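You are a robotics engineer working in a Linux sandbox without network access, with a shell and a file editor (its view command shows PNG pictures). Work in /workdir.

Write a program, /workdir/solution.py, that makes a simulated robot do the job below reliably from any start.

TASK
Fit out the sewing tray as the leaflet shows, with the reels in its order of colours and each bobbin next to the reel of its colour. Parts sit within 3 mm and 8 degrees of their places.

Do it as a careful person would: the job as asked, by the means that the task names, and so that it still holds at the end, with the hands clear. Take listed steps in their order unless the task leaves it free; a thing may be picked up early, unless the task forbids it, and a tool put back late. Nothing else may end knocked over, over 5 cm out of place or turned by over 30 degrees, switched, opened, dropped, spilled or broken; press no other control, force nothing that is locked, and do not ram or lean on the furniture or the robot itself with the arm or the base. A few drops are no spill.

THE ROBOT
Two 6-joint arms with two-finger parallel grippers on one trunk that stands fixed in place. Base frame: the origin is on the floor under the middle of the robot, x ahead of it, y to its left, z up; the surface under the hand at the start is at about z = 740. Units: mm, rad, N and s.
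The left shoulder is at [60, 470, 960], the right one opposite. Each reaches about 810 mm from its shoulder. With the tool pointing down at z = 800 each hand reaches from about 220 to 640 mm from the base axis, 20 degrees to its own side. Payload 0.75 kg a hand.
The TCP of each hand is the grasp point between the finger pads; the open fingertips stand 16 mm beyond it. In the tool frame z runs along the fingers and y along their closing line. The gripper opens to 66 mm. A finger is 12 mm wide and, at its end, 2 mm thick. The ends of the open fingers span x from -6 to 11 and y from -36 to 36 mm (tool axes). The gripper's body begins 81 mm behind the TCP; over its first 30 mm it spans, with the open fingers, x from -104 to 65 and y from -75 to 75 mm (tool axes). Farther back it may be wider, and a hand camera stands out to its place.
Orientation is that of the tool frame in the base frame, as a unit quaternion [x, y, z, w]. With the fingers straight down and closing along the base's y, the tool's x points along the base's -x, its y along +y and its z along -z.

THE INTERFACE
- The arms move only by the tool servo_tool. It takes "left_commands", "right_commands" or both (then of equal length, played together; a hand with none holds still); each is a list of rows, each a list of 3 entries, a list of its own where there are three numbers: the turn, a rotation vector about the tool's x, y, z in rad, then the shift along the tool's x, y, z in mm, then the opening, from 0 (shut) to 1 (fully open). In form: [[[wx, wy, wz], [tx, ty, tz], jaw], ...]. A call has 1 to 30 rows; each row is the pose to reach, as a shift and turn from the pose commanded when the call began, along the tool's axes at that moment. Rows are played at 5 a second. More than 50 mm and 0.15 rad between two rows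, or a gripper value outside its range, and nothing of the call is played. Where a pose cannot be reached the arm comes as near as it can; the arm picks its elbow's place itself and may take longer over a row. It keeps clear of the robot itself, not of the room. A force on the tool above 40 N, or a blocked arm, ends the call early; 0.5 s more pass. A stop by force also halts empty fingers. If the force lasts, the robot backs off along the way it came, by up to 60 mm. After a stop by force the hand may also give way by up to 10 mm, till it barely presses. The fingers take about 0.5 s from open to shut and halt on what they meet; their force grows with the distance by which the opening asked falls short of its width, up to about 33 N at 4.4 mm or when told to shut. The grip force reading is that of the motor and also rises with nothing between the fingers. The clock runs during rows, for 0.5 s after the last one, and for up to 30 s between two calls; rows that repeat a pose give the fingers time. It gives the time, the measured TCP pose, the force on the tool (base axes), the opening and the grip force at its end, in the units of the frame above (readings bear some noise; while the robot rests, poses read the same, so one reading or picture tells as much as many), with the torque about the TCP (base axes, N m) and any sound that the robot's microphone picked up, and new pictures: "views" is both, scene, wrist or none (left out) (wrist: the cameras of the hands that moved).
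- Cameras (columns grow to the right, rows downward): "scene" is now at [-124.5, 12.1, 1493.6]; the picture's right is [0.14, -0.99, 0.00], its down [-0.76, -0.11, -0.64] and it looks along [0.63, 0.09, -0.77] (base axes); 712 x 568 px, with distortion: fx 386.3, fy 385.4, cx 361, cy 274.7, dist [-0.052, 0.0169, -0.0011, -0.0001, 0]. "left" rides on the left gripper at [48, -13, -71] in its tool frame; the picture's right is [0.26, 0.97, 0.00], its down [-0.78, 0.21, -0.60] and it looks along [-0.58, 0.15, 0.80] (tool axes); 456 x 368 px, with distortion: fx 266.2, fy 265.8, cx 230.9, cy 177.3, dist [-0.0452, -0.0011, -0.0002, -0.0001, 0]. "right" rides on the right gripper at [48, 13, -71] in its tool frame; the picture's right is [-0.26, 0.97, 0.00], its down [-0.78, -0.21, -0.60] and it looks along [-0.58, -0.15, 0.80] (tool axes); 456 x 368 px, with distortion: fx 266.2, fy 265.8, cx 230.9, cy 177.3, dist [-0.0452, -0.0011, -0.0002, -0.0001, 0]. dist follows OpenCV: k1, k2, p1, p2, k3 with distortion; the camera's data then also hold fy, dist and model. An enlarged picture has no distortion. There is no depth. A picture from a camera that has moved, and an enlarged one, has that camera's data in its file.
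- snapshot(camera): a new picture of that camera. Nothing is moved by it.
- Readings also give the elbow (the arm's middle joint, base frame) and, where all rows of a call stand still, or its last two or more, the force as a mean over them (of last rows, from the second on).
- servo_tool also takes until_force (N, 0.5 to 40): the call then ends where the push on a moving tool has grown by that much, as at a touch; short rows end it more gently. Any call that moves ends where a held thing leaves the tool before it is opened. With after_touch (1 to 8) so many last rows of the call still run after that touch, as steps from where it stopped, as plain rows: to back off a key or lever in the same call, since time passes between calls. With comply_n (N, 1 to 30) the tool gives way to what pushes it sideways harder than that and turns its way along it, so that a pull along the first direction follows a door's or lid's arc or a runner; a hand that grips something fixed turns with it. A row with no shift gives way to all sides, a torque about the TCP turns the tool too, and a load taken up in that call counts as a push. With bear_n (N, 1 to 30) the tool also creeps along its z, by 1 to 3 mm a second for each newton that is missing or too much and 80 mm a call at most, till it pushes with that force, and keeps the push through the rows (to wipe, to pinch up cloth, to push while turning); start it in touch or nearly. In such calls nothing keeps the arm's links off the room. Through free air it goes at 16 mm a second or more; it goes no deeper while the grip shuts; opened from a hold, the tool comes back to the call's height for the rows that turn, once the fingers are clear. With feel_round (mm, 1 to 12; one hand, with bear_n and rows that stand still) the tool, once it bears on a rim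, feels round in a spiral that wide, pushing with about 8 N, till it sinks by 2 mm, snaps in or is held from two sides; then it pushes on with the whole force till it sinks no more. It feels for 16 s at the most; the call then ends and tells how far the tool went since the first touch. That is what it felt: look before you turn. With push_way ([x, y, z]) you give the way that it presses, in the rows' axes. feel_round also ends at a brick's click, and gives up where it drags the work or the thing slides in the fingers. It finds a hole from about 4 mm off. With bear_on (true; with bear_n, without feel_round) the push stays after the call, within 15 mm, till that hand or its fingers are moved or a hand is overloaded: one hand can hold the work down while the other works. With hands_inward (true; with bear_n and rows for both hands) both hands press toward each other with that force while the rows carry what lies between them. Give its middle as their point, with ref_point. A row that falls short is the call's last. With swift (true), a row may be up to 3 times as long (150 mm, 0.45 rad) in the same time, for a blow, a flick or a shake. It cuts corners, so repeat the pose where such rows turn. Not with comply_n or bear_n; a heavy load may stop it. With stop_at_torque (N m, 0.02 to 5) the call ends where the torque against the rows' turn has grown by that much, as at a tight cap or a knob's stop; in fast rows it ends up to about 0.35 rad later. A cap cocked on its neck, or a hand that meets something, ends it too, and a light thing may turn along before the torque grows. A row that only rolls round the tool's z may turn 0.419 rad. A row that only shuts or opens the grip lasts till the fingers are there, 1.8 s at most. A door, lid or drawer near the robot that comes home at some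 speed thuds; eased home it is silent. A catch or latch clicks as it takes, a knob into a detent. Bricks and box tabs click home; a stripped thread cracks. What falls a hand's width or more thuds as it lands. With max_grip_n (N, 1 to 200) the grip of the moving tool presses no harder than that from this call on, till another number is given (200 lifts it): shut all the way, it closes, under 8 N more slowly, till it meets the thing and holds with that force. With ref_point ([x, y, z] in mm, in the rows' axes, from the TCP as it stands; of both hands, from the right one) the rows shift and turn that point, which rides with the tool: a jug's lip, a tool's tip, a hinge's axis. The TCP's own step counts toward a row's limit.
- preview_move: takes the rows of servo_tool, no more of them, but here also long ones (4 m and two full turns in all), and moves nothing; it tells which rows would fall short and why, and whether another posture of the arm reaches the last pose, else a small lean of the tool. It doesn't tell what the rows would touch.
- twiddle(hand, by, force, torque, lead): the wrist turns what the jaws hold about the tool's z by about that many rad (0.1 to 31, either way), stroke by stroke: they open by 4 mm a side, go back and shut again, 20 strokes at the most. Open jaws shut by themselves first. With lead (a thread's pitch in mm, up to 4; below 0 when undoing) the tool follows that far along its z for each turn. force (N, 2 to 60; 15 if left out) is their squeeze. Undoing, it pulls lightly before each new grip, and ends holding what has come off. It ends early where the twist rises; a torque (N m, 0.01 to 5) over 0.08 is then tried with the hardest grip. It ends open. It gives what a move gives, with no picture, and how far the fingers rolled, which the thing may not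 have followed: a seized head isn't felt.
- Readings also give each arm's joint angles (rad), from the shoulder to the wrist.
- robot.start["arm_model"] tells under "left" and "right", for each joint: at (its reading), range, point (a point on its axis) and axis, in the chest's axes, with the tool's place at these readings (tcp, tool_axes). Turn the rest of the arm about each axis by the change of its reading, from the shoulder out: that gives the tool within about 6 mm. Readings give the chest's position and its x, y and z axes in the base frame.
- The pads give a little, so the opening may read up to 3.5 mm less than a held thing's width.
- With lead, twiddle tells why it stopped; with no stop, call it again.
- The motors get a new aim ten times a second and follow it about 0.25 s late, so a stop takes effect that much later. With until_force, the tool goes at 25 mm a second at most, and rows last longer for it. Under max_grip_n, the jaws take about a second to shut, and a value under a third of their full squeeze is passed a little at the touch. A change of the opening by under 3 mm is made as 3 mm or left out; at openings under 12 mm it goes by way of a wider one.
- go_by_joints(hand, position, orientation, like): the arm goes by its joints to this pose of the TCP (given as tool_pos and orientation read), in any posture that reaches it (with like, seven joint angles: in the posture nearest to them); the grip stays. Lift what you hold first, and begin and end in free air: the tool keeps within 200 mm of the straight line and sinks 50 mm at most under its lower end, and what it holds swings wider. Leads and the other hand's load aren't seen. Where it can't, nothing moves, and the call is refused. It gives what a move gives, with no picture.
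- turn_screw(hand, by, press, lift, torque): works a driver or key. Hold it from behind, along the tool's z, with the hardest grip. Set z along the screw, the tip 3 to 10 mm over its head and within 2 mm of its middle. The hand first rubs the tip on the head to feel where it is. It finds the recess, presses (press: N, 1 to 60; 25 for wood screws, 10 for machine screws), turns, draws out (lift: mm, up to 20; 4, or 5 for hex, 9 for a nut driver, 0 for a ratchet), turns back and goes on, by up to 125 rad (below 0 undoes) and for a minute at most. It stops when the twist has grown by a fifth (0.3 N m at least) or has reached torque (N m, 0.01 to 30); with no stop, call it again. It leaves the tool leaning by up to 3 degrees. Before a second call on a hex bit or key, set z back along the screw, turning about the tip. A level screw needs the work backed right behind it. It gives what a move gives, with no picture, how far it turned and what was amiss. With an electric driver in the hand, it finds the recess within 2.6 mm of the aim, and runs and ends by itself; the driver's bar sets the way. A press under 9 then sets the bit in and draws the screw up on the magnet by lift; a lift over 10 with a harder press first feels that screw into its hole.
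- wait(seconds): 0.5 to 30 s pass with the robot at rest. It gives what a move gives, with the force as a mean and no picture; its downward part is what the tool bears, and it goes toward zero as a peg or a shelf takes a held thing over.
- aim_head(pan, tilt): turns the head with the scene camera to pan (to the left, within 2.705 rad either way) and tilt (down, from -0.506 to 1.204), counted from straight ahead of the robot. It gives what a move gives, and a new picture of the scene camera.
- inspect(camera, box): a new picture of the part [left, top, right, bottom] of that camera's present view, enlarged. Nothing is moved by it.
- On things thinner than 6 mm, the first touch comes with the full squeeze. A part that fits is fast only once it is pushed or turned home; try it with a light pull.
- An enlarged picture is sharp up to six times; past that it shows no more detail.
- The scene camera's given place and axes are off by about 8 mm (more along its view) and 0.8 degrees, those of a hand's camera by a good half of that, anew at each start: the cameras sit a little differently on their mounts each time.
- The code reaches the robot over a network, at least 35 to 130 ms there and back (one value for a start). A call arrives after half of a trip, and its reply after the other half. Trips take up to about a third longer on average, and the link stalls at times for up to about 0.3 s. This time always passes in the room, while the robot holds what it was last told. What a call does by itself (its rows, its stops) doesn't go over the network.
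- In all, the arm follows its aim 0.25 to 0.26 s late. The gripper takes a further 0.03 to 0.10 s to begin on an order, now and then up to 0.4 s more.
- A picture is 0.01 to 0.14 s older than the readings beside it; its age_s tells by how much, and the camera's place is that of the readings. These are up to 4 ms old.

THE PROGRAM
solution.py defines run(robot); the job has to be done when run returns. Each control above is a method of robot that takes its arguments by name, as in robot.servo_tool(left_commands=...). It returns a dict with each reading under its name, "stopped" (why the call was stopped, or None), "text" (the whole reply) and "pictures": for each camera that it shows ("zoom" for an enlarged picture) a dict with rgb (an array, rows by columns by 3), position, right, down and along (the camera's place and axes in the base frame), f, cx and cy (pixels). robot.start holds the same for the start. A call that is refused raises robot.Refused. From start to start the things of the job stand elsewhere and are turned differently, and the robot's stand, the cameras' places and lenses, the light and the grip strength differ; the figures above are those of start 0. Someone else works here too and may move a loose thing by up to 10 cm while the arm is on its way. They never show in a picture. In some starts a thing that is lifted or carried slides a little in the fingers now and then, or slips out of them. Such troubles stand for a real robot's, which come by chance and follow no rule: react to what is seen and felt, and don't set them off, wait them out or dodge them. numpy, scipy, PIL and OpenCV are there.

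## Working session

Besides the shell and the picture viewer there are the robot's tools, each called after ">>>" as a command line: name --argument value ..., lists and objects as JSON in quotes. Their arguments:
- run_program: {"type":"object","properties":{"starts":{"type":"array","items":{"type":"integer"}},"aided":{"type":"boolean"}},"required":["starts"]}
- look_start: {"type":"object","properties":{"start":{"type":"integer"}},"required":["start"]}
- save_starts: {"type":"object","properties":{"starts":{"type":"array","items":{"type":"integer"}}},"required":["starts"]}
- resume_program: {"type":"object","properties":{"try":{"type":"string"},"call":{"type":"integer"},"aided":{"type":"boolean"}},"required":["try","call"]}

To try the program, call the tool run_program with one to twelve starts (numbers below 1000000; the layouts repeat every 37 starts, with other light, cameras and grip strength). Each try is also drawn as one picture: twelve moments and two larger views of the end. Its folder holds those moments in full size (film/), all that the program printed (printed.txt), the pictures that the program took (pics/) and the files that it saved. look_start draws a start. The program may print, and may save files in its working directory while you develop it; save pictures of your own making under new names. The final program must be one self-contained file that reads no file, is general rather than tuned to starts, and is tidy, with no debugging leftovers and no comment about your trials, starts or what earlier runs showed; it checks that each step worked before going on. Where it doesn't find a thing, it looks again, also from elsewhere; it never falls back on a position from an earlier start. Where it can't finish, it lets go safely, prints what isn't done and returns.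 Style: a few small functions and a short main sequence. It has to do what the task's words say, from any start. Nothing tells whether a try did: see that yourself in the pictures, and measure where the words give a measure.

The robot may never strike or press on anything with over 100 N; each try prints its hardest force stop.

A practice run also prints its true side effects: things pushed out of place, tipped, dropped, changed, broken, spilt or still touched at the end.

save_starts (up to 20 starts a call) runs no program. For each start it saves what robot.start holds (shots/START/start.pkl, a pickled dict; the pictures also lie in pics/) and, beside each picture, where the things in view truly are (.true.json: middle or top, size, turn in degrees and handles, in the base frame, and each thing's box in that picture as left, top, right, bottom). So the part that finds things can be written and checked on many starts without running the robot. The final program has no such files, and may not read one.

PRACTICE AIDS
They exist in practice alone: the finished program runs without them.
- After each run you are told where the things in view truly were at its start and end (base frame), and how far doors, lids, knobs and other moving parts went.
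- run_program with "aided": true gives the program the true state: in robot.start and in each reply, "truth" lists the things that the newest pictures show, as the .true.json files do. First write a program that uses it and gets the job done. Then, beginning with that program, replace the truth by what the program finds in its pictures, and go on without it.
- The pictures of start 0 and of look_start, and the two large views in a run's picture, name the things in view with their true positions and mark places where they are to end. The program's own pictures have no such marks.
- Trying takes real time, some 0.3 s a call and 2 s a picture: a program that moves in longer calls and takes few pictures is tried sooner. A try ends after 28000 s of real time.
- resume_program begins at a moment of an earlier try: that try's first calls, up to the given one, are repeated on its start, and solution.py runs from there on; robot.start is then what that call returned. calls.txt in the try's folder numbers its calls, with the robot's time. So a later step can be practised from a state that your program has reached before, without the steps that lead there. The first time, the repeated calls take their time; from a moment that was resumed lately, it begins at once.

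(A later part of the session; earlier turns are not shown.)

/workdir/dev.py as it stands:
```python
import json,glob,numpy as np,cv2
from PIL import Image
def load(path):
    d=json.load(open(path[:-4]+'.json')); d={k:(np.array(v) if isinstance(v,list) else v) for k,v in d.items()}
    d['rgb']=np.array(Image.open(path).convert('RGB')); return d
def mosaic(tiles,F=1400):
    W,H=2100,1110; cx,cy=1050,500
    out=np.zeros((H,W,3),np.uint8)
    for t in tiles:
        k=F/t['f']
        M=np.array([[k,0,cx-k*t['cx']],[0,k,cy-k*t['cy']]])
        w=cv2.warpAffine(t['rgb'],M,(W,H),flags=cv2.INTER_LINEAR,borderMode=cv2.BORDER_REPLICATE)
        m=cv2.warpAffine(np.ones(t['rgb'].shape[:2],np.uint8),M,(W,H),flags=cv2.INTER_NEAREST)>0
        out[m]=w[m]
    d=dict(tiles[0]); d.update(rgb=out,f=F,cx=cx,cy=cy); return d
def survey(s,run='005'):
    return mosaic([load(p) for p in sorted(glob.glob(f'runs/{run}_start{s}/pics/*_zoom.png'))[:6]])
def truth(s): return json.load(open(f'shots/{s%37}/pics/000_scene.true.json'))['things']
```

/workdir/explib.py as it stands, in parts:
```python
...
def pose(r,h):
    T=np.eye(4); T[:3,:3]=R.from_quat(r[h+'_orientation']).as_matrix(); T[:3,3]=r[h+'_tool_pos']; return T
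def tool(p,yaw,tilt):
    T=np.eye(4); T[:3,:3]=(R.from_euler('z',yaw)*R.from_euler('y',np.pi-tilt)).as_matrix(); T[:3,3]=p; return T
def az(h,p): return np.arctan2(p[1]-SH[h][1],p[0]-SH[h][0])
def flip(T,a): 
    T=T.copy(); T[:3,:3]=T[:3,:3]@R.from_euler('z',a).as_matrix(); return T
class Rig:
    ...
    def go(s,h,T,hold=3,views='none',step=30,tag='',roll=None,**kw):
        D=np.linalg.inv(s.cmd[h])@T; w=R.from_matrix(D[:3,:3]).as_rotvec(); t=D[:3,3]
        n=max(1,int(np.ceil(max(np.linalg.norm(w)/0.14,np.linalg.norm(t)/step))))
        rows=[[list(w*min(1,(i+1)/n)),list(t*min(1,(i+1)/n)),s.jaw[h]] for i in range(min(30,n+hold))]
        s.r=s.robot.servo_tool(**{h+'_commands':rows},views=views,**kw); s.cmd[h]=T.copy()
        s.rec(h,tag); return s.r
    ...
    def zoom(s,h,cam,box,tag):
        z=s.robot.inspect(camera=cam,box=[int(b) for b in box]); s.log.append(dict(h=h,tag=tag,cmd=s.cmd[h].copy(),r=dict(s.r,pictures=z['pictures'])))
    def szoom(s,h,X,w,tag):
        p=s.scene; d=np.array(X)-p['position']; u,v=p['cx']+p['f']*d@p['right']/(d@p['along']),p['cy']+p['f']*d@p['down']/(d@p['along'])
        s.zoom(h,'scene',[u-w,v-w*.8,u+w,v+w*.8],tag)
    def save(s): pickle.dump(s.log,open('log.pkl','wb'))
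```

```bash
cd /workdir; ls runs/006_start0; python3 - <<'EOF'
import pickle,numpy as np
from explib import *
np.set_printoptions(precision=1,suppress=True,linewidth=200)
L=pickle.load(open('runs/006_start0/log.pkl','rb'))
for i,e in enumerate(L):
    if e['tag'] in('z2','grip'): continue
    if e['tag'].startswith('step') and i%2: continue
    r=e['r'];h=e['h'];T=pose(r,h)
    print(i,e['tag'],e['cmd'][:3,3],T[:3,3]-e['cmd'][:3,3],np.degrees(R.from_matrix(T[:3,:3]@e['cmd'][:3,:3].T).as_rotvec()),r[h+'_wrist_force'],r[h+'_width'],r['stopped'] or '')
EOF
```

```text
calls.txt
film
film.png
log.pkl
pics
printed.txt
solution.py
0  [ 300. -560. 1050.] [-4.4  0.9 -5.1] [1.4 0.2 0.1] [-3.1, 1.7, -1.4] 66.0 
1 cal [490. 170. 910.] [-1.4  3.7 -0.2] [0.5 0.2 0.4] [-4.2, 3.0, -0.1] 66.0 
2 cal [490. 170. 850.] [2.1 0.4 4.7] [-0.1 -0.5  0.3] [0.8, -1.3, 2.8] 66.0 
3 wait [490. 170. 850.] [1.9 0.7 4. ] [-0.1 -0.4  0.2] [0.8, -1.0, 1.1] 66.0 
4 wait [490. 170. 850.] [1.6 0.9 3.5] [-0.  -0.3  0.2] [0.7, -0.6, 2.0] 66.0 
5 wait [490. 170. 850.] [1.3 1.2 3. ] [-0.  -0.3  0.2] [-0.3, 0.0, 1.3] 66.0 
6 step0 [491.5 170.  850. ] [-0.3  1.   1.1] [ 0.2 -0.1  0.1] [-3.4, 1.7, 0.1] 66.0 
8 step0 [494.5 170.  850. ] [-1.4  1.8  1.1] [ 0.2 -0.1  0.1] [-4.8, 3.4, 0.2] 66.0 
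10 step0 [497.5 170.  850. ] [-1.3  1.   0.8] [ 0.2 -0.1  0.1] [-4.3, 2.2, 0.5] 66.0 
12 step0 [497.5 170.  850. ] [0.3 0.7 0.4] [ 0.2 -0.1  0.1] [-1.4, 0.9, 1.3] 66.0 
14 step0 [494.5 170.  850. ] [ 1.6  1.2 -1.3] [0.4 0.1 0.1] [2.8, -1.8, 0.4] 66.0 
16 step0 [491.5 170.  850. ] [ 0.4  1.2 -5.5] [0.5 0.5 0.1] [3.3, -1.8, -1.2] 66.0 
18 step0 [488.5 170.  850. ] [ 0.4  2.2 -8.4] [0.7 0.9 0.1] [4.1, -2.7, -0.3] 66.0 
20 step0 [485.5 170.  850. ] [  0.4   2.1 -10.5] [0.9 1.1 0.1] [4.3, -3.1, 0.2] 66.0 
22 step0 [482.5 170.  850. ] [ -1.2   3.8 -14.3] [1.1 1.4 0.2] [4.9, -3.0, -0.4] 66.0 
24 step0 [482.5 170.  850. ] [ -2.3   3.2 -13.4] [1.1 1.3 0.2] [1.4, -0.2, -1.1] 66.0 
26 step0 [485.5 170.  850. ] [ -4.5   3.  -12.3] [1.1 1.2 0.1] [-2.1, 0.3, -1.5] 66.0 
28 step0 [488.5 170.  850. ] [-3.6  2.5 -8.6] [0.8 0.8 0. ] [-2.7, 1.8, -0.8] 66.0 
30 step1 [490.  171.5 850. ] [-1.5  0.4 -4.6] [0.6 0.5 0.1] [-1.7, 1.5, -1.2] 66.0 
32 step1 [490.  174.5 850. ] [ 0.   0.3 -4.7] [0.6 0.5 0.1] [1.9, -1.0, -0.2] 66.0 
34 step1 [490.  177.5 850. ] [-0.6  0.9 -7.7] [0.7 0.7 0.1] [3.7, -3.5, 0.8] 66.0 
36 step1 [490.  177.5 850. ] [ 0.1  2.4 -7.4] [0.7 0.7 0.1] [1.4, -1.3, -0.5] 66.0 
38 step1 [490.  174.5 850. ] [-1.1  3.  -7.1] [0.7 0.7 0.2] [-0.8, 2.0, 0.1] 66.0 
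40 step1 [490.  171.5 850. ] [-1.2  3.6 -5.9] [0.5 0.6 0.2] [-3.1, 2.7, -1.5] 66.0 
42 step1 [490.  168.5 850. ] [-0.3  3.  -2.6] [0.3 0.3 0.1] [-3.2, 2.6, -0.9] 66.0 
44 step1 [490.  165.5 850. ] [ 0.1  3.4 -0.6] [0.2 0.1 0.1] [-4.4, 3.6, 0.1] 66.0 
46 step1 [490.  162.5 850. ] [0.5 2.1 0.8] [ 0.1 -0.1  0.2] [-4.8, 3.0, 0.3] 66.0 
48 step1 [490.  162.5 850. ] [0.3 0.7 1.8] [ 0.1 -0.1  0.1] [-3.3, 1.7, 0.4] 66.0 
50 step1 [490.  165.5 850. ] [ 1.  -0.8  1.3] [ 0.2 -0.1  0.2] [1.8, -1.0, 1.0] 66.0 
52 step1 [490.  168.5 850. ] [ 1.4 -0.1 -0.9] [ 0.3  0.1 -0. ] [2.2, -1.5, 1.6] 66.0 
54 step2 [490.  170.  851.5] [ 0.5 -0.2 -4.3] [0.4 0.3 0. ] [1.4, -1.0, -0.8] 66.0 
56 step2 [490.  170.  854.5] [-0.2  0.8 -8. ] [0.6 0.5 0. ] [1.7, -2.2, -0.8] 66.0 
58 step2 [490.  170.  857.5] [ -0.8   1.3 -10.6] [ 0.7  0.7 -0. ] [2.6, -1.8, -0.9] 66.0 
60 step2 [490.  170.  857.5] [ -1.6   2.  -10.4] [0.9 1.  0. ] [2.2, -1.4, -1.4] 66.0 
62 step2 [490.  170.  854.5] [-0.6  1.3 -6.6] [0.6 0.6 0.1] [2.0, -3.0, -0.8] 66.0 
64 step2 [490.  170.  851.5] [ 0.4  1.  -3.6] [0.6 0.5 0.1] [1.7, -1.8, 0.5] 66.0 
66 step2 [490.  170.  848.5] [ 1.1  0.6 -0.9] [0.4 0.1 0.1] [1.1, -1.6, 0.8] 66.0 
68 step2 [490.  170.  845.5] [1.7 0.1 2. ] [ 0.2 -0.1  0.2] [1.7, -1.1, 1.6] 66.0 
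70 step2 [490.  170.  842.5] [ 2.  -0.1  4.4] [-0.  -0.3  0.2] [-0.2, 0.0, 1.5] 66.0 
72 step2 [490.  170.  842.5] [ 2.5 -0.2  2.8] [-0.1 -0.4  0.2] [-1.0, 1.0, 1.0] 66.0 
74 step2 [490.  170.  845.5] [ 1.5  0.5 -0.6] [0.2 0.  0.1] [-1.2, 0.8, -0.1] 66.0 
76 step2 [490.  170.  848.5] [ 0.4  1.  -3.9] [0.4 0.2 0.1] [-1.4, 0.4, -0.9] 66.0 
78 cal [440. 170. 860.] [1.1 2.2 0.9] [ 0.2 -0.1  0.1] [-4.9, 3.8, -0.8] 66.0 
79 cal [440. 120. 860.] [1.3 2.7 0.4] [ 0.5 -0.2 -0.2] [-5.6, 4.5, 0.0] 66.0 
80 cal [440. 200. 850.] [ -0.7   1.2 -12.4] [1.2 1.1 0.2] [4.0, -3.9, -0.2] 66.0 
81 cal [500. 100. 860.] [-1.2  3.9 -0.2] [0.5 0.3 0.2] [-4.1, 3.6, -0.1] 66.0 
82 cal [540.  30. 880.] [ 1.4  1.4 -1. ] [0.6 0.1 0.1] [-3.7, 3.7, -0.1] 66.0 
83 cal [400. 100. 900.] [  3.    0.9 -14.3] [1.4 0.7 0.3] [4.1, -4.2, -0.4] 66.0 
84 cal [480. 140. 900.] [-0.1  0.1  0.9] [ 0.3 -0.1 -0.1] [-5.9, 4.1, -0.7] 66.0 
86 cal [480. 140. 900.] [0.5 0.9 0.7] [ 0.6 -0.2 -0.1] [-4.4, 4.2, -1.0] 66.0 
87 cal [480. 140. 900.] [0.6 0.6 0.2] [ 0.6 -0.   0.4] [-6.1, 5.0, -1.7] 66.0 
88 cal [480. 140. 900.] [  0.    0.5 -13.8] [ 1.5  1.1 -0.1] [3.7, -3.3, -1.2] 66.0 
90 cal [510. 190. 860.] [ 1.9 -0.9  5.9] [ 0.1 -0.2 -0. ] [1.5, -1.0, 2.0] 66.0 
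92 cal [510. 120. 860.] [-1.5  2.9  1.2] [0.3 0.1 0.2] [-4.7, 2.9, 1.1] 66.0 
94 cal [450. 190. 860.] [-1.7  0.2 -9.9] [ 1.1  1.1 -0. ] [4.0, -2.9, -2.1] 66.0 
96 cal [450. 100. 860.] [0.1 3.1 2.5] [ 0.3 -0.1  0. ] [-3.4, 3.6, 0.0] 66.0 
98 cal [480.   0. 860.] [1.5 4.3 0.7] [ 0.5 -0.2  0.2] [-2.6, 3.4, 0.7] 66.0 
100 cal [510.  40. 860.] [-0.6  1.5 -9.7] [ 1.   0.6 -0. ] [3.3, -2.9, -0.8] 66.0 
102 cal [480. 140. 860.] [  0.    1.5 -14.6] [ 1.1  0.8 -0.1] [3.3, -2.7, -2.1] 66.0 
105 jaw [480. 140. 860.] [ -1.3   2.4 -14.6] [ 1.2  1.2 -0.2] [1.8, -2.1, -2.5] 40.0 
106 jaw [480. 140. 860.] [ -1.3   2.5 -14.2] [ 1.2  1.2 -0.2] [2.4, -2.7, -1.7] 20.0 
107 jaw [480. 140. 860.] [ -1.3   2.7 -13.8] [ 1.2  1.2 -0.2] [2.3, -1.2, -0.7] 0.0 
```

```bash
cd /workdir; python3 - <<'EOF'
import pickle,numpy as np
from PIL import Image
L=pickle.load(open('runs/006_start0/log.pkl','rb'))
def im(i): return Image.fromarray(list(L[i]['r']['pictures'].values())[0]['rgb'])
W=Image.new('RGB',(456*3,368*3))
for k,i in enumerate([2,78,82,88,90,92,98,106,107]): W.paste(im(i),(456*(k%3),368*(k//3)))
W.save('v/a.png')
W=Image.new('RGB',(712*2,571))
for k,i in enumerate([85,104]): W.paste(im(i),(712*k,0))
W.save('v/b.png')
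print(im(91).size)
EOF
```

```text
(456, 373)
```

View /workdir/v/a.png

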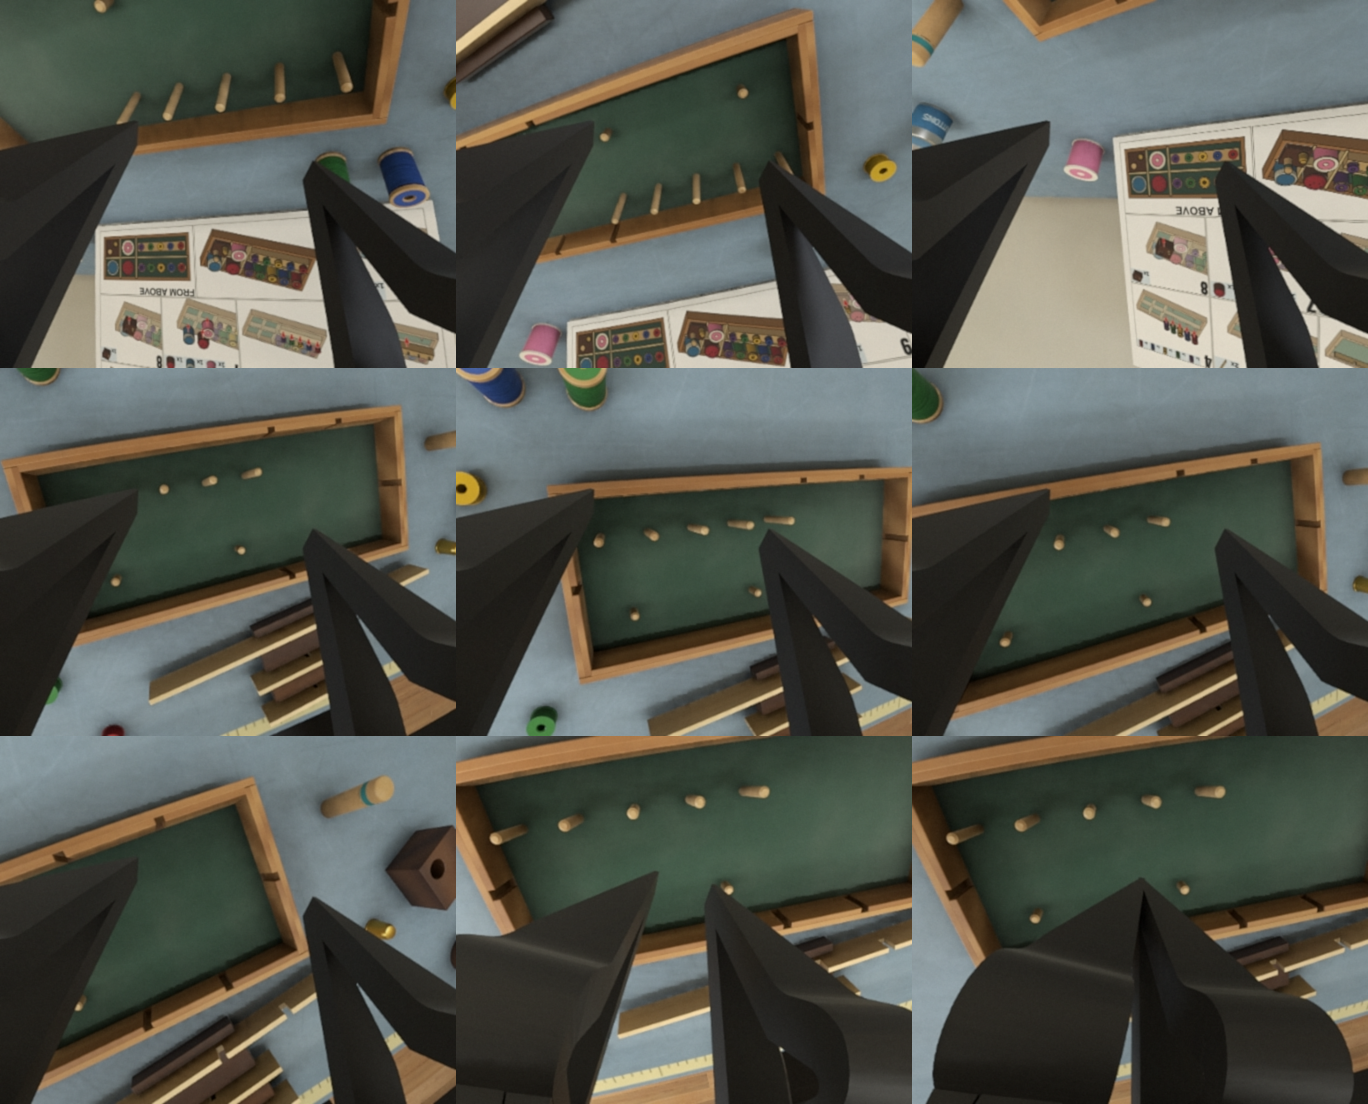

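View /workdir/v/b.png

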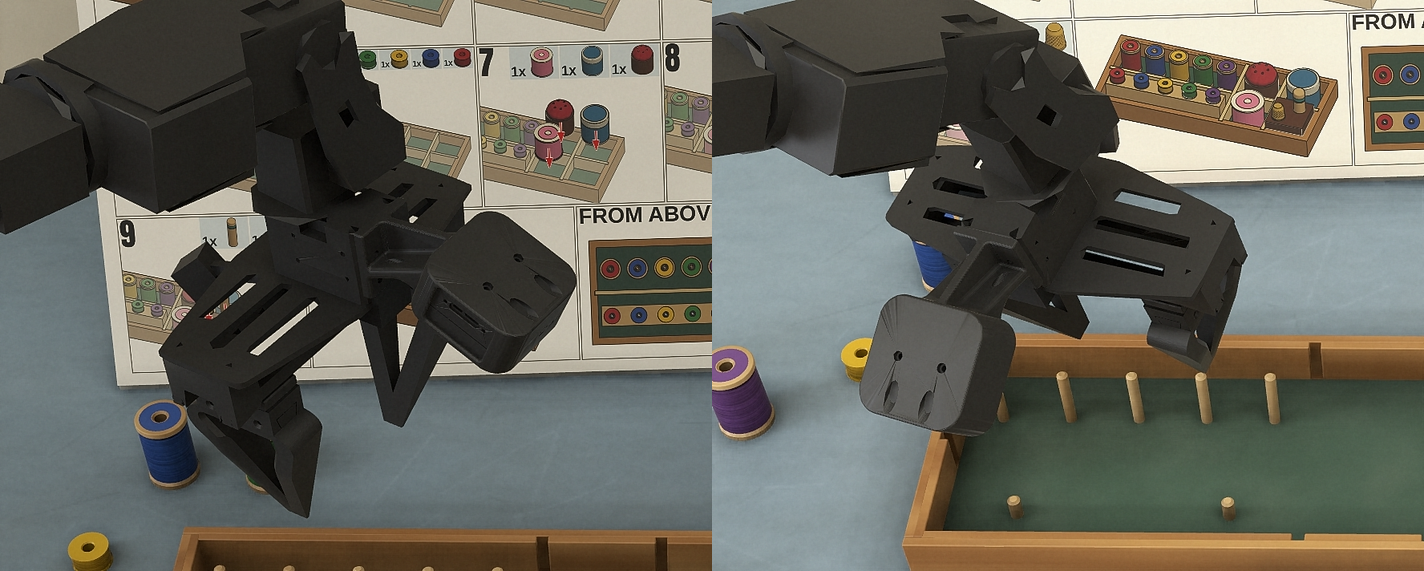

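```bash
cd /workdir
mkdir -p src; cat > src/10_geometry.py <<'EOF'
"""Fits out the sewing tray as its leaflet shows.

The head camera finds the parts, a planner chooses hand and grip for each, and the hand's camera
guides every grip and every insertion by fitting solid models to the edges in its pictures.
Units: mm, rad, N. A pose is a 4 x 4 matrix; a twist is a shift followed by a rotation vector.
"""
import itertools
from dataclasses import dataclass

import cv2
import numpy as np
from scipy.spatial import ConvexHull
from scipy.spatial.transform import Rotation

TABLE = 740.0
UP = np.array([0.0, 0.0, 1.0])
norm = np.linalg.norm


class Trouble(Exception):
    """A step did not work out."""


# ---------------------------------------------------------------- poses

def pose(shift=(0, 0, 0), turn=(0, 0, 0)):
    T = np.eye(4)
    T[:3, :3] = cv2.Rodrigues(np.array(turn, float))[0]
    T[:3, 3] = shift
    return T


def upright(x, y, z=TABLE, yaw=0.0):
    return pose((x, y, z), (0, 0, yaw))


def inverse(T):
    out = np.eye(4)
    out[:3, :3] = T[:3, :3].T
    out[:3, 3] = -T[:3, :3].T @ T[:3, 3]
    return out


def apply(T, points):
    return np.asarray(points, float) @ T[:3, :3].T + T[:3, 3]


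def twist(T):
    return np.concatenate([T[:3, 3], Rotation.from_matrix(T[:3, :3]).as_rotvec()])


def stepped(T, step):
    return T @ pose(step[:3], step[3:])


def raised(T, height):
    return pose((0, 0, height)) @ T


def yaw_of(T):
    return np.arctan2(T[1, 0], T[0, 0])


def wrap(angle):
    return (angle + np.pi) % (2 * np.pi) - np.pi


def unit(v):
    return v / (norm(v, axis=-1, keepdims=True) + 1e-12)


EOF
cat > src/20_solids.py <<'EOF'
# ---------------------------------------------------------------- solids

class Hull:
    """A convex solid with flat faces."""

    def __init__(self, corners, colour):
        self.corners, self.colour = np.array(corners, float), colour
        planes = np.unique(ConvexHull(self.corners).equations.round(6), axis=0)
        self.normals, self.offsets = planes[:, :3], planes[:, 3]
        self.low, self.high = self.corners.min(0), self.corners.max(0)
        on = np.abs(self.corners @ self.normals.T + self.offsets) < 1e-3
        pairs = itertools.combinations(range(len(on)), 2)
        self.lines = [self.corners[[i, j]] for i, j in pairs if (on[i] & on[j]).sum() >= 2]

    def hit(self, eye, rays):
        """Distance along each ray (inf for a miss), the normal there and a number for the face."""
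        slope = rays @ self.normals.T
        slope[slope == 0] = 1e-12
        t = -(self.normals @ eye + self.offsets) / slope
        entries = np.where(slope < 0, t, -np.inf)
        face = entries.argmax(1)
        entry = entries.max(1)
        inside = (entry < np.where(slope > 0, t, np.inf).min(1)) & (entry > 0)
        return np.where(inside, entry, np.inf), self.normals[face], face

    def edges(self, eye, spacing):
        return [line_points(a, b, spacing) for a, b in self.lines]

    def distance(self, points):
        outside = np.maximum(np.maximum(self.low - points, points - self.high), 0)
        planes = (points @ self.normals.T + self.offsets).max(1)
        return np.where(planes > 0, np.maximum(planes, norm(outside, axis=1)), planes)


class Round:
    """An upright cylinder or cone."""

    def __init__(self, radius, z0, z1, colour, at=(0, 0), top_radius=None):
        self.at, self.z0, self.z1, self.colour = np.array(at, float), z0, z1, colour
        self.r0, self.r1 = radius, radius if top_radius is None else top_radius
        self.taper = (self.r1 - self.r0) / (z1 - z0)
        widest = max(self.r0, self.r1)
        self.low, self.high = np.r_[self.at - widest, z0], np.r_[self.at + widest, z1]

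    def hit(self, eye, rays):
        o, d, dz = eye[:2] - self.at, rays[:, :2], rays[:, 2] + 1e-12
        r = self.r0 + self.taper * (eye[2] - self.z0)
        a = (d * d).sum(1) - (self.taper * dz) ** 2 + 1e-12
        b = d @ o - r * self.taper * dz
        root = b * b - a * (o @ o - r * r)
        t = (-b - np.sqrt(np.maximum(root, 0))) / a
        z = eye[2] + t * dz
        t = np.where((root > 0) & (z > self.z0) & (z < self.z1) & (t > 0), t, np.inf)
        out = unit(o + np.minimum(t, 1e6)[:, None] * d)
        normals = unit(np.c_[out, np.full(len(t), -self.taper)])
        level, radius, sign = (self.z1, self.r1, 1) if eye[2] > self.z1 else (self.z0, self.r0, -1)
        t_end = (level - eye[2]) / dz
        end = (t_end > 0) & (t_end < t) & (norm(o + t_end[:, None] * d, axis=1) < radius)
        normals[end] = sign * UP
        return np.where(end, t_end, t), normals, end.astype(int)

    def edges(self, eye, spacing):
        found = []
        for z, r in ((self.z0, self.r0), (self.z1, self.r1)):
            a = np.linspace(0, 2 * np.pi, int(np.clip(2 * np.pi * r / spacing, 12, 48)), endpoint=False)
            ring = np.c_[np.cos(a), np.sin(a), 0 * a]
            found.append((np.r_[self.at, z] + r * ring, np.cross(UP, ring)))
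        o = eye[:2] - self.at
        cosine = (self.r0 + self.taper * (eye[2] - self.z0)) / (norm(o) + 1e-9)
        if abs(cosine) < 1 and self.z1 - self.z0 > 1:
            for a in np.arctan2(o[1], o[0]) + np.arccos(cosine) * np.array([-1, 1]):
                out = np.array([np.cos(a), np.sin(a)])
                found.append(line_points(np.r_[self.at + self.r0 * out, self.z0],
                                         np.r_[self.at + self.r1 * out, self.z1], spacing))
        return found

    def distance(self, points):
        z = points[:, 2]
        side = norm(points[:, :2] - self.at, axis=1) - self.r0 - self.taper * (z.clip(self.z0, self.z1) - self.z0)
        end = np.maximum(self.z0 - z, z - self.z1)
        return np.hypot(np.maximum(side, 0), np.maximum(end, 0)) + np.minimum(np.maximum(side, end), 0)


def box(xs, ys, zs, colour):
    return Hull(list(itertools.product(xs, ys, zs)), colour)


def disc(radius, z, colour, at=(0, 0), layer=1):
    """A round mark or the mouth of a hole on a top face."""
    return Round(radius, z - 0.01, z + 0.01 * layer, colour, at)


def line_points(a, b, spacing):
    count = max(1, int(norm(b - a) / spacing + 0.5))
    share = (np.arange(count) + 0.5) / count
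    return a + share[:, None] * (b - a), np.tile(unit(b - a), (count, 1))


def rays_near(low, high, eye, rays):
    """Which rays pass through a bounding box."""
    t0, t1 = (low - eye) / (rays + 1e-12), (high - eye) / (rays + 1e-12)
    leave = np.maximum(t0, t1).min(1)
    return np.flatnonzero((np.minimum(t0, t1).max(1) <= leave + 1e-6) & (leave > 0))


class Body:
    """Solids that move together."""

    def __init__(self, name, solids, at=None):
        self.name, self.solids, self.pose = name, solids, at
        self.low = np.min([s.low for s in solids], 0)
        self.high = np.max([s.high for s in solids], 0)
        self.middle, self.reach = (self.low + self.high) / 2, norm(self.high - self.low) / 2

    def centre(self):
        return apply(self.pose, self.middle)


EOF
cat > src/30_vision.py <<'EOF'
# ---------------------------------------------------------------- fitting models to pictures

class View:
    """A picture without distortion, and the pose of the camera that took it."""

    def __init__(self, picture, at=None):
        self.f, self.middle = float(picture['f']), np.array([picture['cx'], picture['cy']], float)
        self.rgb = np.asarray(picture['rgb'], np.float32)
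        self.size = np.array(self.rgb.shape[1::-1])
        if picture.get('dist') is not None:
            self.rgb = self.undistorted(picture)
        self.pose = camera_pose(picture) if at is None else at
        self.gain = np.ones(3)
        self.slopes = {}

    def undistorted(self, picture):
        (cx, cy), f = self.middle, self.f
        lens = np.array([[f, 0, cx], [0, picture.get('fy', f), cy], [0, 0, 1]])
        ideal = np.array([[f, 0, cx], [0, f, cy], [0, 0, 1]])
        maps = cv2.initUndistortRectifyMap(lens, np.array(picture['dist'], float), None, ideal,
                                           tuple(map(int, self.size)), cv2.CV_32FC1)
        return cv2.remap(self.rgb, *maps, cv2.INTER_CUBIC, borderMode=cv2.BORDER_REPLICATE)

    def project(self, points):
        p = apply(inverse(self.pose), points)
        return self.middle + self.f * p[..., :2] / np.maximum(p[..., 2:], 1)

    def rays(self, pixels):
        flat = (np.asarray(pixels, float) - self.middle) / self.f
        return unit(np.concatenate([flat, np.ones_like(flat[..., :1])], -1)) @ self.pose[:3, :3].T

    def on_level(self, pixels, z):
        rays = self.rays(pixels)
        return self.pose[:3, 3] + rays * (z - self.pose[2, 3]) / rays[..., 2:]

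    def shows(self, pixels, margin=3):
        return np.all((pixels > margin) & (pixels < self.size - 1 - margin), axis=-1)

    def gradient(self, blur):
        if blur not in self.slopes:
            soft = cv2.GaussianBlur(self.rgb, (0, 0), blur)
            self.slopes[blur] = [cv2.Sobel(soft, -1, dx, 1 - dx, scale=1 / 8) for dx in (1, 0)]
        return self.slopes[blur]


def camera_pose(picture):
    axes = np.array([picture['right'], picture['down'], picture['along']], float).T
    return pose(picture['position'], Rotation.from_matrix(axes).as_rotvec())


def sample(image, pixels):
    """The image's values at an n x m array of pixels."""
    return cv2.remap(image, pixels.astype(np.float32), None, cv2.INTER_LINEAR, borderMode=cv2.BORDER_CONSTANT)


def cast(view, pixels, bodies):
    """What the model shows at these pixels: depth, colour, and which body (-1 for the table)."""
    eye, rays = view.pose[:3, 3], view.rays(pixels)
    depth = np.where(rays[:, 2] < -0.01, (TABLE - 0.3 - eye[2]) / np.minimum(rays[:, 2], -0.01), 1e5)
    colour, rise = np.tile(COLOURS['table'], (len(rays), 1)), np.ones(len(rays))
    which = np.full(len(rays), -1)
    for i, body in enumerate(bodies):
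        local_eye, local = apply(inverse(body.pose), eye), rays @ body.pose[:3, :3]
        near = rays_near(body.low, body.high, local_eye, local)
        for solid in body.solids if len(near) else ():
            some = near[rays_near(solid.low, solid.high, local_eye, local[near])]
            if len(some):
                t, normals, _ = solid.hit(local_eye, local[some])
                first = t < depth[some]
                some = some[first]
                depth[some], which[some], colour[some] = t[first], i, COLOURS[solid.colour]
                rise[some] = normals[first] @ body.pose[2, :3]
    return depth, colour * (0.7 + 0.3 * rise.clip(-0.5, 1))[:, None], which


@dataclass
class Edges:
    """Points on the visible edges of some bodies, each in the frame of its body."""
    owner: np.ndarray
    points: np.ndarray
    tangents: np.ndarray
    contrast: np.ndarray = None
    weight: np.ndarray = None

    def only(self, keep):
        return Edges(*(None if a is None else a[keep] for a in vars(self).values()))

    def placed(self, view, bodies):
        """The points in the base frame, their pixels, and the edges' normals in the picture."""
        poses = np.array([body.pose for body in bodies])[self.owner]
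        world = np.einsum('nij,nj->ni', poses[:, :3, :3], self.points) + poses[:, :3, 3]
        pixels = view.project(world)
        along = unit(view.project(world + 0.1 * np.einsum('nij,nj->ni', poses[:, :3, :3], self.tangents)) - pixels)
        return world, pixels, along[:, ::-1] * (1, -1)


def visible_edges(view, bodies, scene, spacing=7.0):
    """The edges of the bodies that the scene leaves in sight, with the change of colour across them."""
    eye, parts = view.pose[:3, 3], []
    for i, body in enumerate(bodies):
        step = spacing * max(norm(body.centre() - eye), 60) / view.f
        local_eye = apply(inverse(body.pose), eye)
        parts += [(np.full(len(p), i), p, t) for s in body.solids for p, t in s.edges(local_eye, step)]
    edges = Edges(*map(np.concatenate, zip(*parts)))
    world, pixels, _ = edges.placed(view, bodies)
    edges = edges.only(view.shows(pixels) & ((world - eye) @ view.pose[:3, 2] > 20))
    world, pixels, _ = edges.placed(view, bodies)
    edges = edges.only(cast(view, pixels, scene)[0] > norm(world - eye, axis=1) - 0.8)
    world, pixels, normals = edges.placed(view, bodies)
    sides = pixels + np.array([-2.4, -0.4, 0.4, 2.4])[:, None, None] * normals
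    depth, colour, which = cast(view, sides.reshape(-1, 2), scene)
    depth, colour, which = depth.reshape(4, -1), colour.reshape(4, -1, 3) * view.gain, which.reshape(4, -1)
    edges.contrast = colour[2] - colour[1]
    strength = norm(edges.contrast, axis=1)
    clutter = norm(colour[0] - colour[1], axis=1) + norm(colour[3] - colour[2], axis=1)
    edges.weight = (strength / (12 * view.gain.mean() + strength + 2 * clutter)) ** 2
    own = np.array([scene.index(body) for body in bodies])[edges.owner]
    foreign = ((which != own) & (depth < norm(world - eye, axis=1) - 6)).any(0)
    return edges.only((strength > 10 * view.gain.mean()) & ~foreign & (which[1:3] == own).any(0))


def responses(view, edges, pixels, normals, blur):
    """How strongly the picture changes as each edge should, at n x m pixels; 1 is as expected."""
    gx, gy = (sample(g, pixels) for g in view.gradient(blur))
    across = gx * normals[:, None, :1] + gy * normals[:, None, 1:]
    strength = norm(edges.contrast, axis=1)[:, None]
    along = np.einsum('nmc,nc->nm', across, unit(edges.contrast))
    likeness = along / (norm(across, axis=2) + 1e-6)
    return np.maximum(along, 0) * likeness ** 2 * 2.5 * np.hypot(blur, 1.2) / strength


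def best_shift(view, edges, bodies, radius):
    """The shift of the whole model in the picture that fits best, and its score."""
    step = max(1.0, radius / 14)
    line = np.arange(-radius, radius + 0.1, step)
    shifts = np.stack(np.meshgrid(line, line), -1).reshape(-1, 2)
    edges = edges.only(slice(None, None, max(1, len(edges.owner) // 200)))
    _, pixels, normals = edges.placed(view, bodies)
    found = responses(view, edges, pixels[:, None] + shifts, normals, float(round(step)))
    scores = edges.weight @ np.tanh(1.5 * found) / edges.weight.sum()
    scores *= 1 - 0.1 * (norm(shifts, axis=1) / radius) ** 2
    return shifts[scores.argmax()], scores.max()


def edge_offsets(view, edges, pixels, normals, radius):
    """How far along its normal each edge lies in the picture, and how clearly."""
    step = 0.5 if radius < 5 else 1.0
    line = np.arange(-radius - step, radius + 1.5 * step, step)
    found = responses(view, edges, pixels[:, None] + line[:, None] * normals[:, None], normals,
                      0.6 if radius < 5 else 1.0)
    before, here, after = found[:, :-2], found[:, 1:-1], found[:, 2:]
    merit = np.tanh(1.5 * here) * ((here >= before) & (here > after)) * np.exp(-0.6 * (line[1:-1] / radius) ** 2)
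    at = np.arange(len(found)), merit.argmax(1)
    between = 0.5 * (before[at] - after[at]) / np.minimum(before[at] - 2 * here[at] + after[at], -1e-9)
    clear = np.where(merit[at] > 0, (here[at] / 0.3 - 0.3).clip(0, 1), 0)
    return line[1:-1][at[1]] + step * between.clip(-1, 1), clear


def edge_jacobian(view, edges, bodies, world, normals):
    """How each edge moves along its normal with the twists of the camera and of the bodies."""
    p = apply(inverse(view.pose), world)
    slope = np.c_[normals, -(normals * p[:, :2]).sum(1) / p[:, 2]] * (view.f / p[:, 2:])
    rows = np.zeros((len(p), len(bodies) + 1, 6))
    rows[:, 0] = -np.c_[slope, np.cross(p, slope)]
    axes = np.array([body.pose[:3, :3] for body in bodies])[edges.owner]
    local = np.einsum('ni,nij->nj', slope @ view.pose[:3, :3].T, axes)
    rows[np.arange(len(p)), edges.owner + 1] = np.c_[local, np.cross(edges.points, local)]
    return rows.reshape(len(p), -1)


def stiffness(shift, turn):
    """The inverse covariance of a twist from its spreads; a spread of 0 holds it fast."""
    spreads = np.r_[np.broadcast_to(shift, 3), np.broadcast_to(turn, 3)]
    return np.diag(1 / np.maximum(spreads, [1e-3] * 3 + [1e-5] * 3) ** 2)


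FAST = stiffness(0, 0)


@dataclass
class Fit:
    """For each body the share of its edges that were found and their number; what is known of the camera."""
    support: np.ndarray
    count: np.ndarray
    camera: np.ndarray
    knowledge: list


def fit(view, bodies, scene, priors, radii=(8, 4, 2.5), means=None, spacing=7.0):
    """Moves the camera and the bodies till their edges lie on the picture's; priors lists the camera first."""
    movers = [view] + bodies
    means = means or [mover.pose.copy() for mover in movers]
    prior = np.zeros((6 * len(movers),) * 2)
    for i, block in enumerate(priors):
        prior[6 * i:6 * i + 6, 6 * i:6 * i + 6] = block
    for radius in radii:
        edges = visible_edges(view, bodies, scene, spacing)
        if len(edges.owner) < 4:
            return Fit(np.zeros(len(bodies)), np.zeros(len(bodies)), priors[0], priors[1:])
        for scale in (0.5 * radius, 0.3 * radius, 0.22 * radius):
            world, pixels, normals = edges.placed(view, bodies)
            offsets, clear = edge_offsets(view, edges, pixels, normals, radius)
            rows = edge_jacobian(view, edges, bodies, world, normals)
            drift = np.concatenate([twist(inverse(m) @ mover.pose) for m, mover in zip(means, movers)])
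            step = np.zeros(len(drift))
            for widening in (2, 1.4, 1, 1):
                weights = edges.weight * clear / (1 + ((offsets - rows @ step) / (scale * widening)) ** 2) ** 2
                weighted = rows.T * weights / (0.5 + scale) ** 2
                knowledge = weighted @ rows + prior
                step = np.linalg.solve(knowledge, weighted @ offsets - prior @ drift)
            for mover, part in zip(movers, step.reshape(-1, 6)):
                mover.pose = stepped(mover.pose, part)
    agree = edges.weight * clear * (np.abs(offsets - rows @ step) < 1.2)
    count = np.bincount(edges.owner, edges.weight, len(bodies))
    spread = np.linalg.inv(knowledge)
    blocks = [np.linalg.inv(spread[i:i + 6, i:i + 6]) for i in range(0, len(spread), 6)]
    return Fit(np.bincount(edges.owner, agree, len(bodies)) / (count + 1e-9), count, blocks[0], blocks[1:])


def match_gain(view, scene):
    """Takes the picture's brightness and colour cast from the model's surfaces."""
    grid = np.stack(np.meshgrid(*(np.linspace(0.05, 0.95, 24) * n for n in view.size)), -1)
    _, colour, _ = cast(view, grid.reshape(-1, 2), scene)
    lit = colour.max(1) > 60
    view.gain = np.median(sample(view.rgb, grid).reshape(-1, 3)[lit] / colour[lit], axis=0).clip(0.2, 3)


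EOF
cat > devshapes.py <<'EOF'
COLOURS = {name: np.array(rgb, float) for name, rgb in dict(
    table=(110, 130, 140), tray=(165, 115, 70), felt=(55, 80, 62), peg=(185, 155, 110), divider=(200, 180, 130),
    rail=(180, 145, 95), walnut=(80, 55, 42), steel=(150, 150, 145), brass=(140, 105, 40), hole=(25, 20, 15),
    red=(150, 40, 40), blue=(45, 75, 140), yellow=(190, 155, 45), green=(55, 115, 55), purple=(95, 60, 115),
    pink=(200, 110, 145), white=(205, 200, 180), teal=(55, 110, 135), finger=(35, 35, 35)).items()}
def tray(p):
    X,Y,H,F=154,66.5,p['H'],p['F']; xo,yo=X-p['wo'],Y-p['wo']; xi,yi=X-p['wi'],Y-p['wi']; g=p['g']/2
    s=[box((-X,X),(-Y,Y),(0,F-0.02),'tray'),box((-xi,xi),(-yi,yi),(F-0.02,F),'felt')]
    for k in(-1,1):
        s+=[box((-X,X),(k*yo,k*Y),(F,H),'tray'),box((k*xo,k*X),(-yo,yo),(F,H),'tray')]
        s+=[box(xs,(k*yi,k*yo),(F,H),'tray') for xs in((-xo,p['s1']-g),(p['s1']+g,p['s2']-g),(p['s2']+g,xo))]
        s+=[box((k*xi,k*xo),ys,(F,H),'tray') for ys in((-yi,p['sy']-g),(p['sy']+g,yi))]
    s+=[Round(p['pr'],F,p['ph'],'peg',(p['px']+i*p['pd'],p['py'])) for i in range(5)]
    s+=[Round(p['dr'],F,p['dh'],'peg',(x,p['dy'])) for x in(p['d1'],p['d2'])]
    return s
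P=dict(tray=dict(H=30,F=6,wo=5,wi=9,g=6,s1=32,s2=88,sy=0,pr=3,ph=42,px=-126,pd=34,py=29,dr=3,dh=16,dy=-29,d1=-111,d2=-5))
EOF
cat > core.py <<'EOF'
import glob as _g
for _f in sorted(_g.glob('/workdir/src/[0-8]*.py')): exec(compile(open(_f).read(),_f,'exec'))
from dev import *
import pickle,time
np.set_printoptions(precision=2,suppress=True,linewidth=200)
def overlay(view,bodies,scene,k=2,crop=None,edges=None):
    im=cv2.resize((view.rgb/view.gain.mean()*1.15).clip(0,255).astype(np.uint8),None,fx=k,fy=k,interpolation=cv2.INTER_CUBIC)
    e=visible_edges(view,bodies,scene,4); w,px,n=e.placed(view,bodies)
    if len(px):
        off,cl=edge_offsets(view,e,px,n,2.5)
        for p,o,c in zip(px,off,cl):
            cv2.circle(im,tuple(((p*k+(k-1)/2)*16).round().astype(int)),14,(0,255,0) if c>0.5 and abs(o)<1 else (255,0,255),-1,cv2.LINE_AA,4)
    if crop=='auto' and len(px):
        a=(px.min(0)*k-25).clip(0).astype(int); b=(px.max(0)*k+25).astype(int); im=im[a[1]:b[1],a[0]:b[0]]
    return im
def sheet(ims,cols,path='v/a.png',size=None):
    if size:
        ims=[cv2.resize(i,None,fx=min(size[0]/i.shape[1],size[1]/i.shape[0]),fy=min(size[0]/i.shape[1],size[1]/i.shape[0]),interpolation=cv2.INTER_AREA) for i in ims]
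    h=max(i.shape[0] for i in ims); w=max(i.shape[1] for i in ims); rows=-(-len(ims)//cols)
    W=np.zeros((rows*h,cols*w,3),np.uint8)
    for n,i in enumerate(ims): W[n//cols*h:n//cols*h+i.shape[0],n%cols*w:n%cols*w+i.shape[1]]=i
    Image.fromarray(W).save('/workdir/'+path)
def shift_camera(view,shift):
    view.pose=stepped(view.pose,np.r_[0,0,0,shift[1]/view.f,-shift[0]/view.f,0])
EOF
cat > t1.py <<'EOF'
from core import *
import core
exec(open('devshapes.py').read(),core.__dict__); from core import *
v=View(load('runs/004_start0/pics/008_zoom.png'))
b=Body('tray',tray(P['tray']),upright(480,100,740,np.radians(-91)))
match_gain(v,[b]); print(v.gain)
t=time.time()
e=visible_edges(v,[b],[b]); print(len(e.owner),time.time()-t)
s,sc=best_shift(v,e,[b],50); print(s,sc,time.time()-t); shift_camera(v,s)
r=fit(v,[b],[b],[stiffness(10,0.02),FAST],(12,8,4,2.5)); print(r.support,r.count,time.time()-t)
sheet([overlay(v,[b],[b],2,'auto')],1)
# zoom convention
L=pickle.load(open('runs/006_start0/log.pkl','rb'))
for a,z in((View(L[90]['r']['pictures']['left']),View(L[91]['r']['pictures']['zoom'])),(View(load('runs/004_start0/pics/002_scene.png')),View(load('runs/004_start0/pics/008_zoom.png')))):
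    k=z.f/a.f
    M=np.array([[k,0,z.middle[0]-k*a.middle[0]],[0,k,z.middle[1]-k*a.middle[1]]])
    w=cv2.warpAffine(a.rgb,M,tuple(map(int,z.size)),flags=cv2.INTER_CUBIC)
    c,W=cv2.findTransformECC(w.mean(2),z.rgb.mean(2),np.eye(2,3,dtype=np.float32),cv2.MOTION_AFFINE)
    print(k,c,W@np.r_[z.size/2,1]-z.size/2,W[:,:2].ravel()*1000, w.mean((0,1)),z.rgb.mean((0,1)))
EOF
python3 t1.py
```

```text
[0.97 0.9  0.86]
996 0.04067373275756836
[-21.43  -7.14] 0.6497704695587179 0.08072447776794434
[0.77] [678.41] 0.2862682342529297
1.9691960931630357 0.994878385683252 [0.48 0.55] [ 999.73   -1.      0.87 1001.51] [63.31 66.03 52.07] [85.69 90.31 71.64]
3.904737250841315 0.977219751884768 [1.38 1.4 ] [1000.05    1.      0.32 1002.52] [104.07 105.52  97.11] [101.79 103.25  94.89]
```

View /workdir/v/a.png

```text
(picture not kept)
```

```bash
cd /workdir; sed -i "s/np.array(\[picture\['cx'\], picture\['cy'\]\], float)$/np.array([picture['cx'], picture['cy']]) - 0.5/" src/30_vision.py; grep -n "0.5$" src/30_vision.py | head -3
sed -i 's/M=np.array(\[\[k,0,cx-k\*t\[.cx.\]\],\[0,k,cy-k\*t\[.cy.\]\]\])/M=np.array([[k,0,cx-.5-k*(t["cx"]-.5)],[0,k,cy-.5-k*(t["cy"]-.5)]])/' dev.py; grep -n "M=np" dev.py
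cat explib.py > solution.py; cat >> solution.py <<'EOF'
def run(robot):
    g=Rig(robot)
    g.go('right',tool([300,-560,1050],0,0)); g.go('left',tool([300,560,1050],0,0))
    g.scene=robot.aim_head(pan=0.0,tilt=0.8)['pictures']['scene']
    def look(h,X,tag,dist=130):
        X=np.array(X,float)
        for fl,tilt,dy in ((2.95,0.6,0),(2.95,0.25,0.0),(0,0.1,0.3),(1.4,0,0)):
            T=flip(tool(X,az(h,X)+dy,tilt),fl)
            T[:3,3]=X-T[:3,:3]@np.array([-0.58,0.15 if h=='left' else -0.15,0.8])*(dist-87)
            T[2,3]+=12
            if tag=='rack' and fl==1.4: continue
            g.go(h,g.cmd[h]+np.outer([0,0,1,0],[0,0,0,30]),hold=0)
            g.go(h,T,views='wrist',tag=tag,hold=4)
            g.zoom(h,h,[114,70,342,254],tag)
        g.go(h,tool(X+[0,0,130],az(h,X),0.3),hold=0)
    P={'reel':[410,390,765],'bobbin':[376,294,746],'rail':[346,525,770],'rack':[324,63,760],'cushion':[300,-249,770],'tin':[593,-337,770],
       'ribbon':[712,-150,770],'block':[425,-196,770],'case':[492,-112,775],'thimble':[385,-128,750]}
    p=g.scene
    for k,(u,v,z) in dict(ribbon=(1228,388,762),block=(1340,690,760),case=(1212,583,768),thimble=(1245,748,750)).items():
        d=p['right']*(u-1050)/1400+p['down']*(v-500)/1400+p['along']; X=p['position']+d*(z-p['position'][2])/d[2]
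        P[k][:2]=X[:2]+[-5,12]; print(k,X)
    for k,X in P.items(): g.szoom('left',X,59,k)
    g.go('left',tool([400,400,900],0,0))
    for k in('reel','bobbin','rail','rack'): look('left',P[k],k,150)
    g.go('left',tool([300,560,1050],0,0)); g.go('right',tool([350,-300,900],0,0))
    for k in('cushion','block','thimble','case','tin'): look('right',P[k],k,160)
    g.save()
EOF
```

```text
7:        self.f, self.middle = float(picture['f']), np.array([picture['cx'], picture['cy']]) - 0.5
11:        M=np.array([[k,0,cx-.5-k*(t["cx"]-.5)],[0,k,cy-.5-k*(t["cy"]-.5)]])
```

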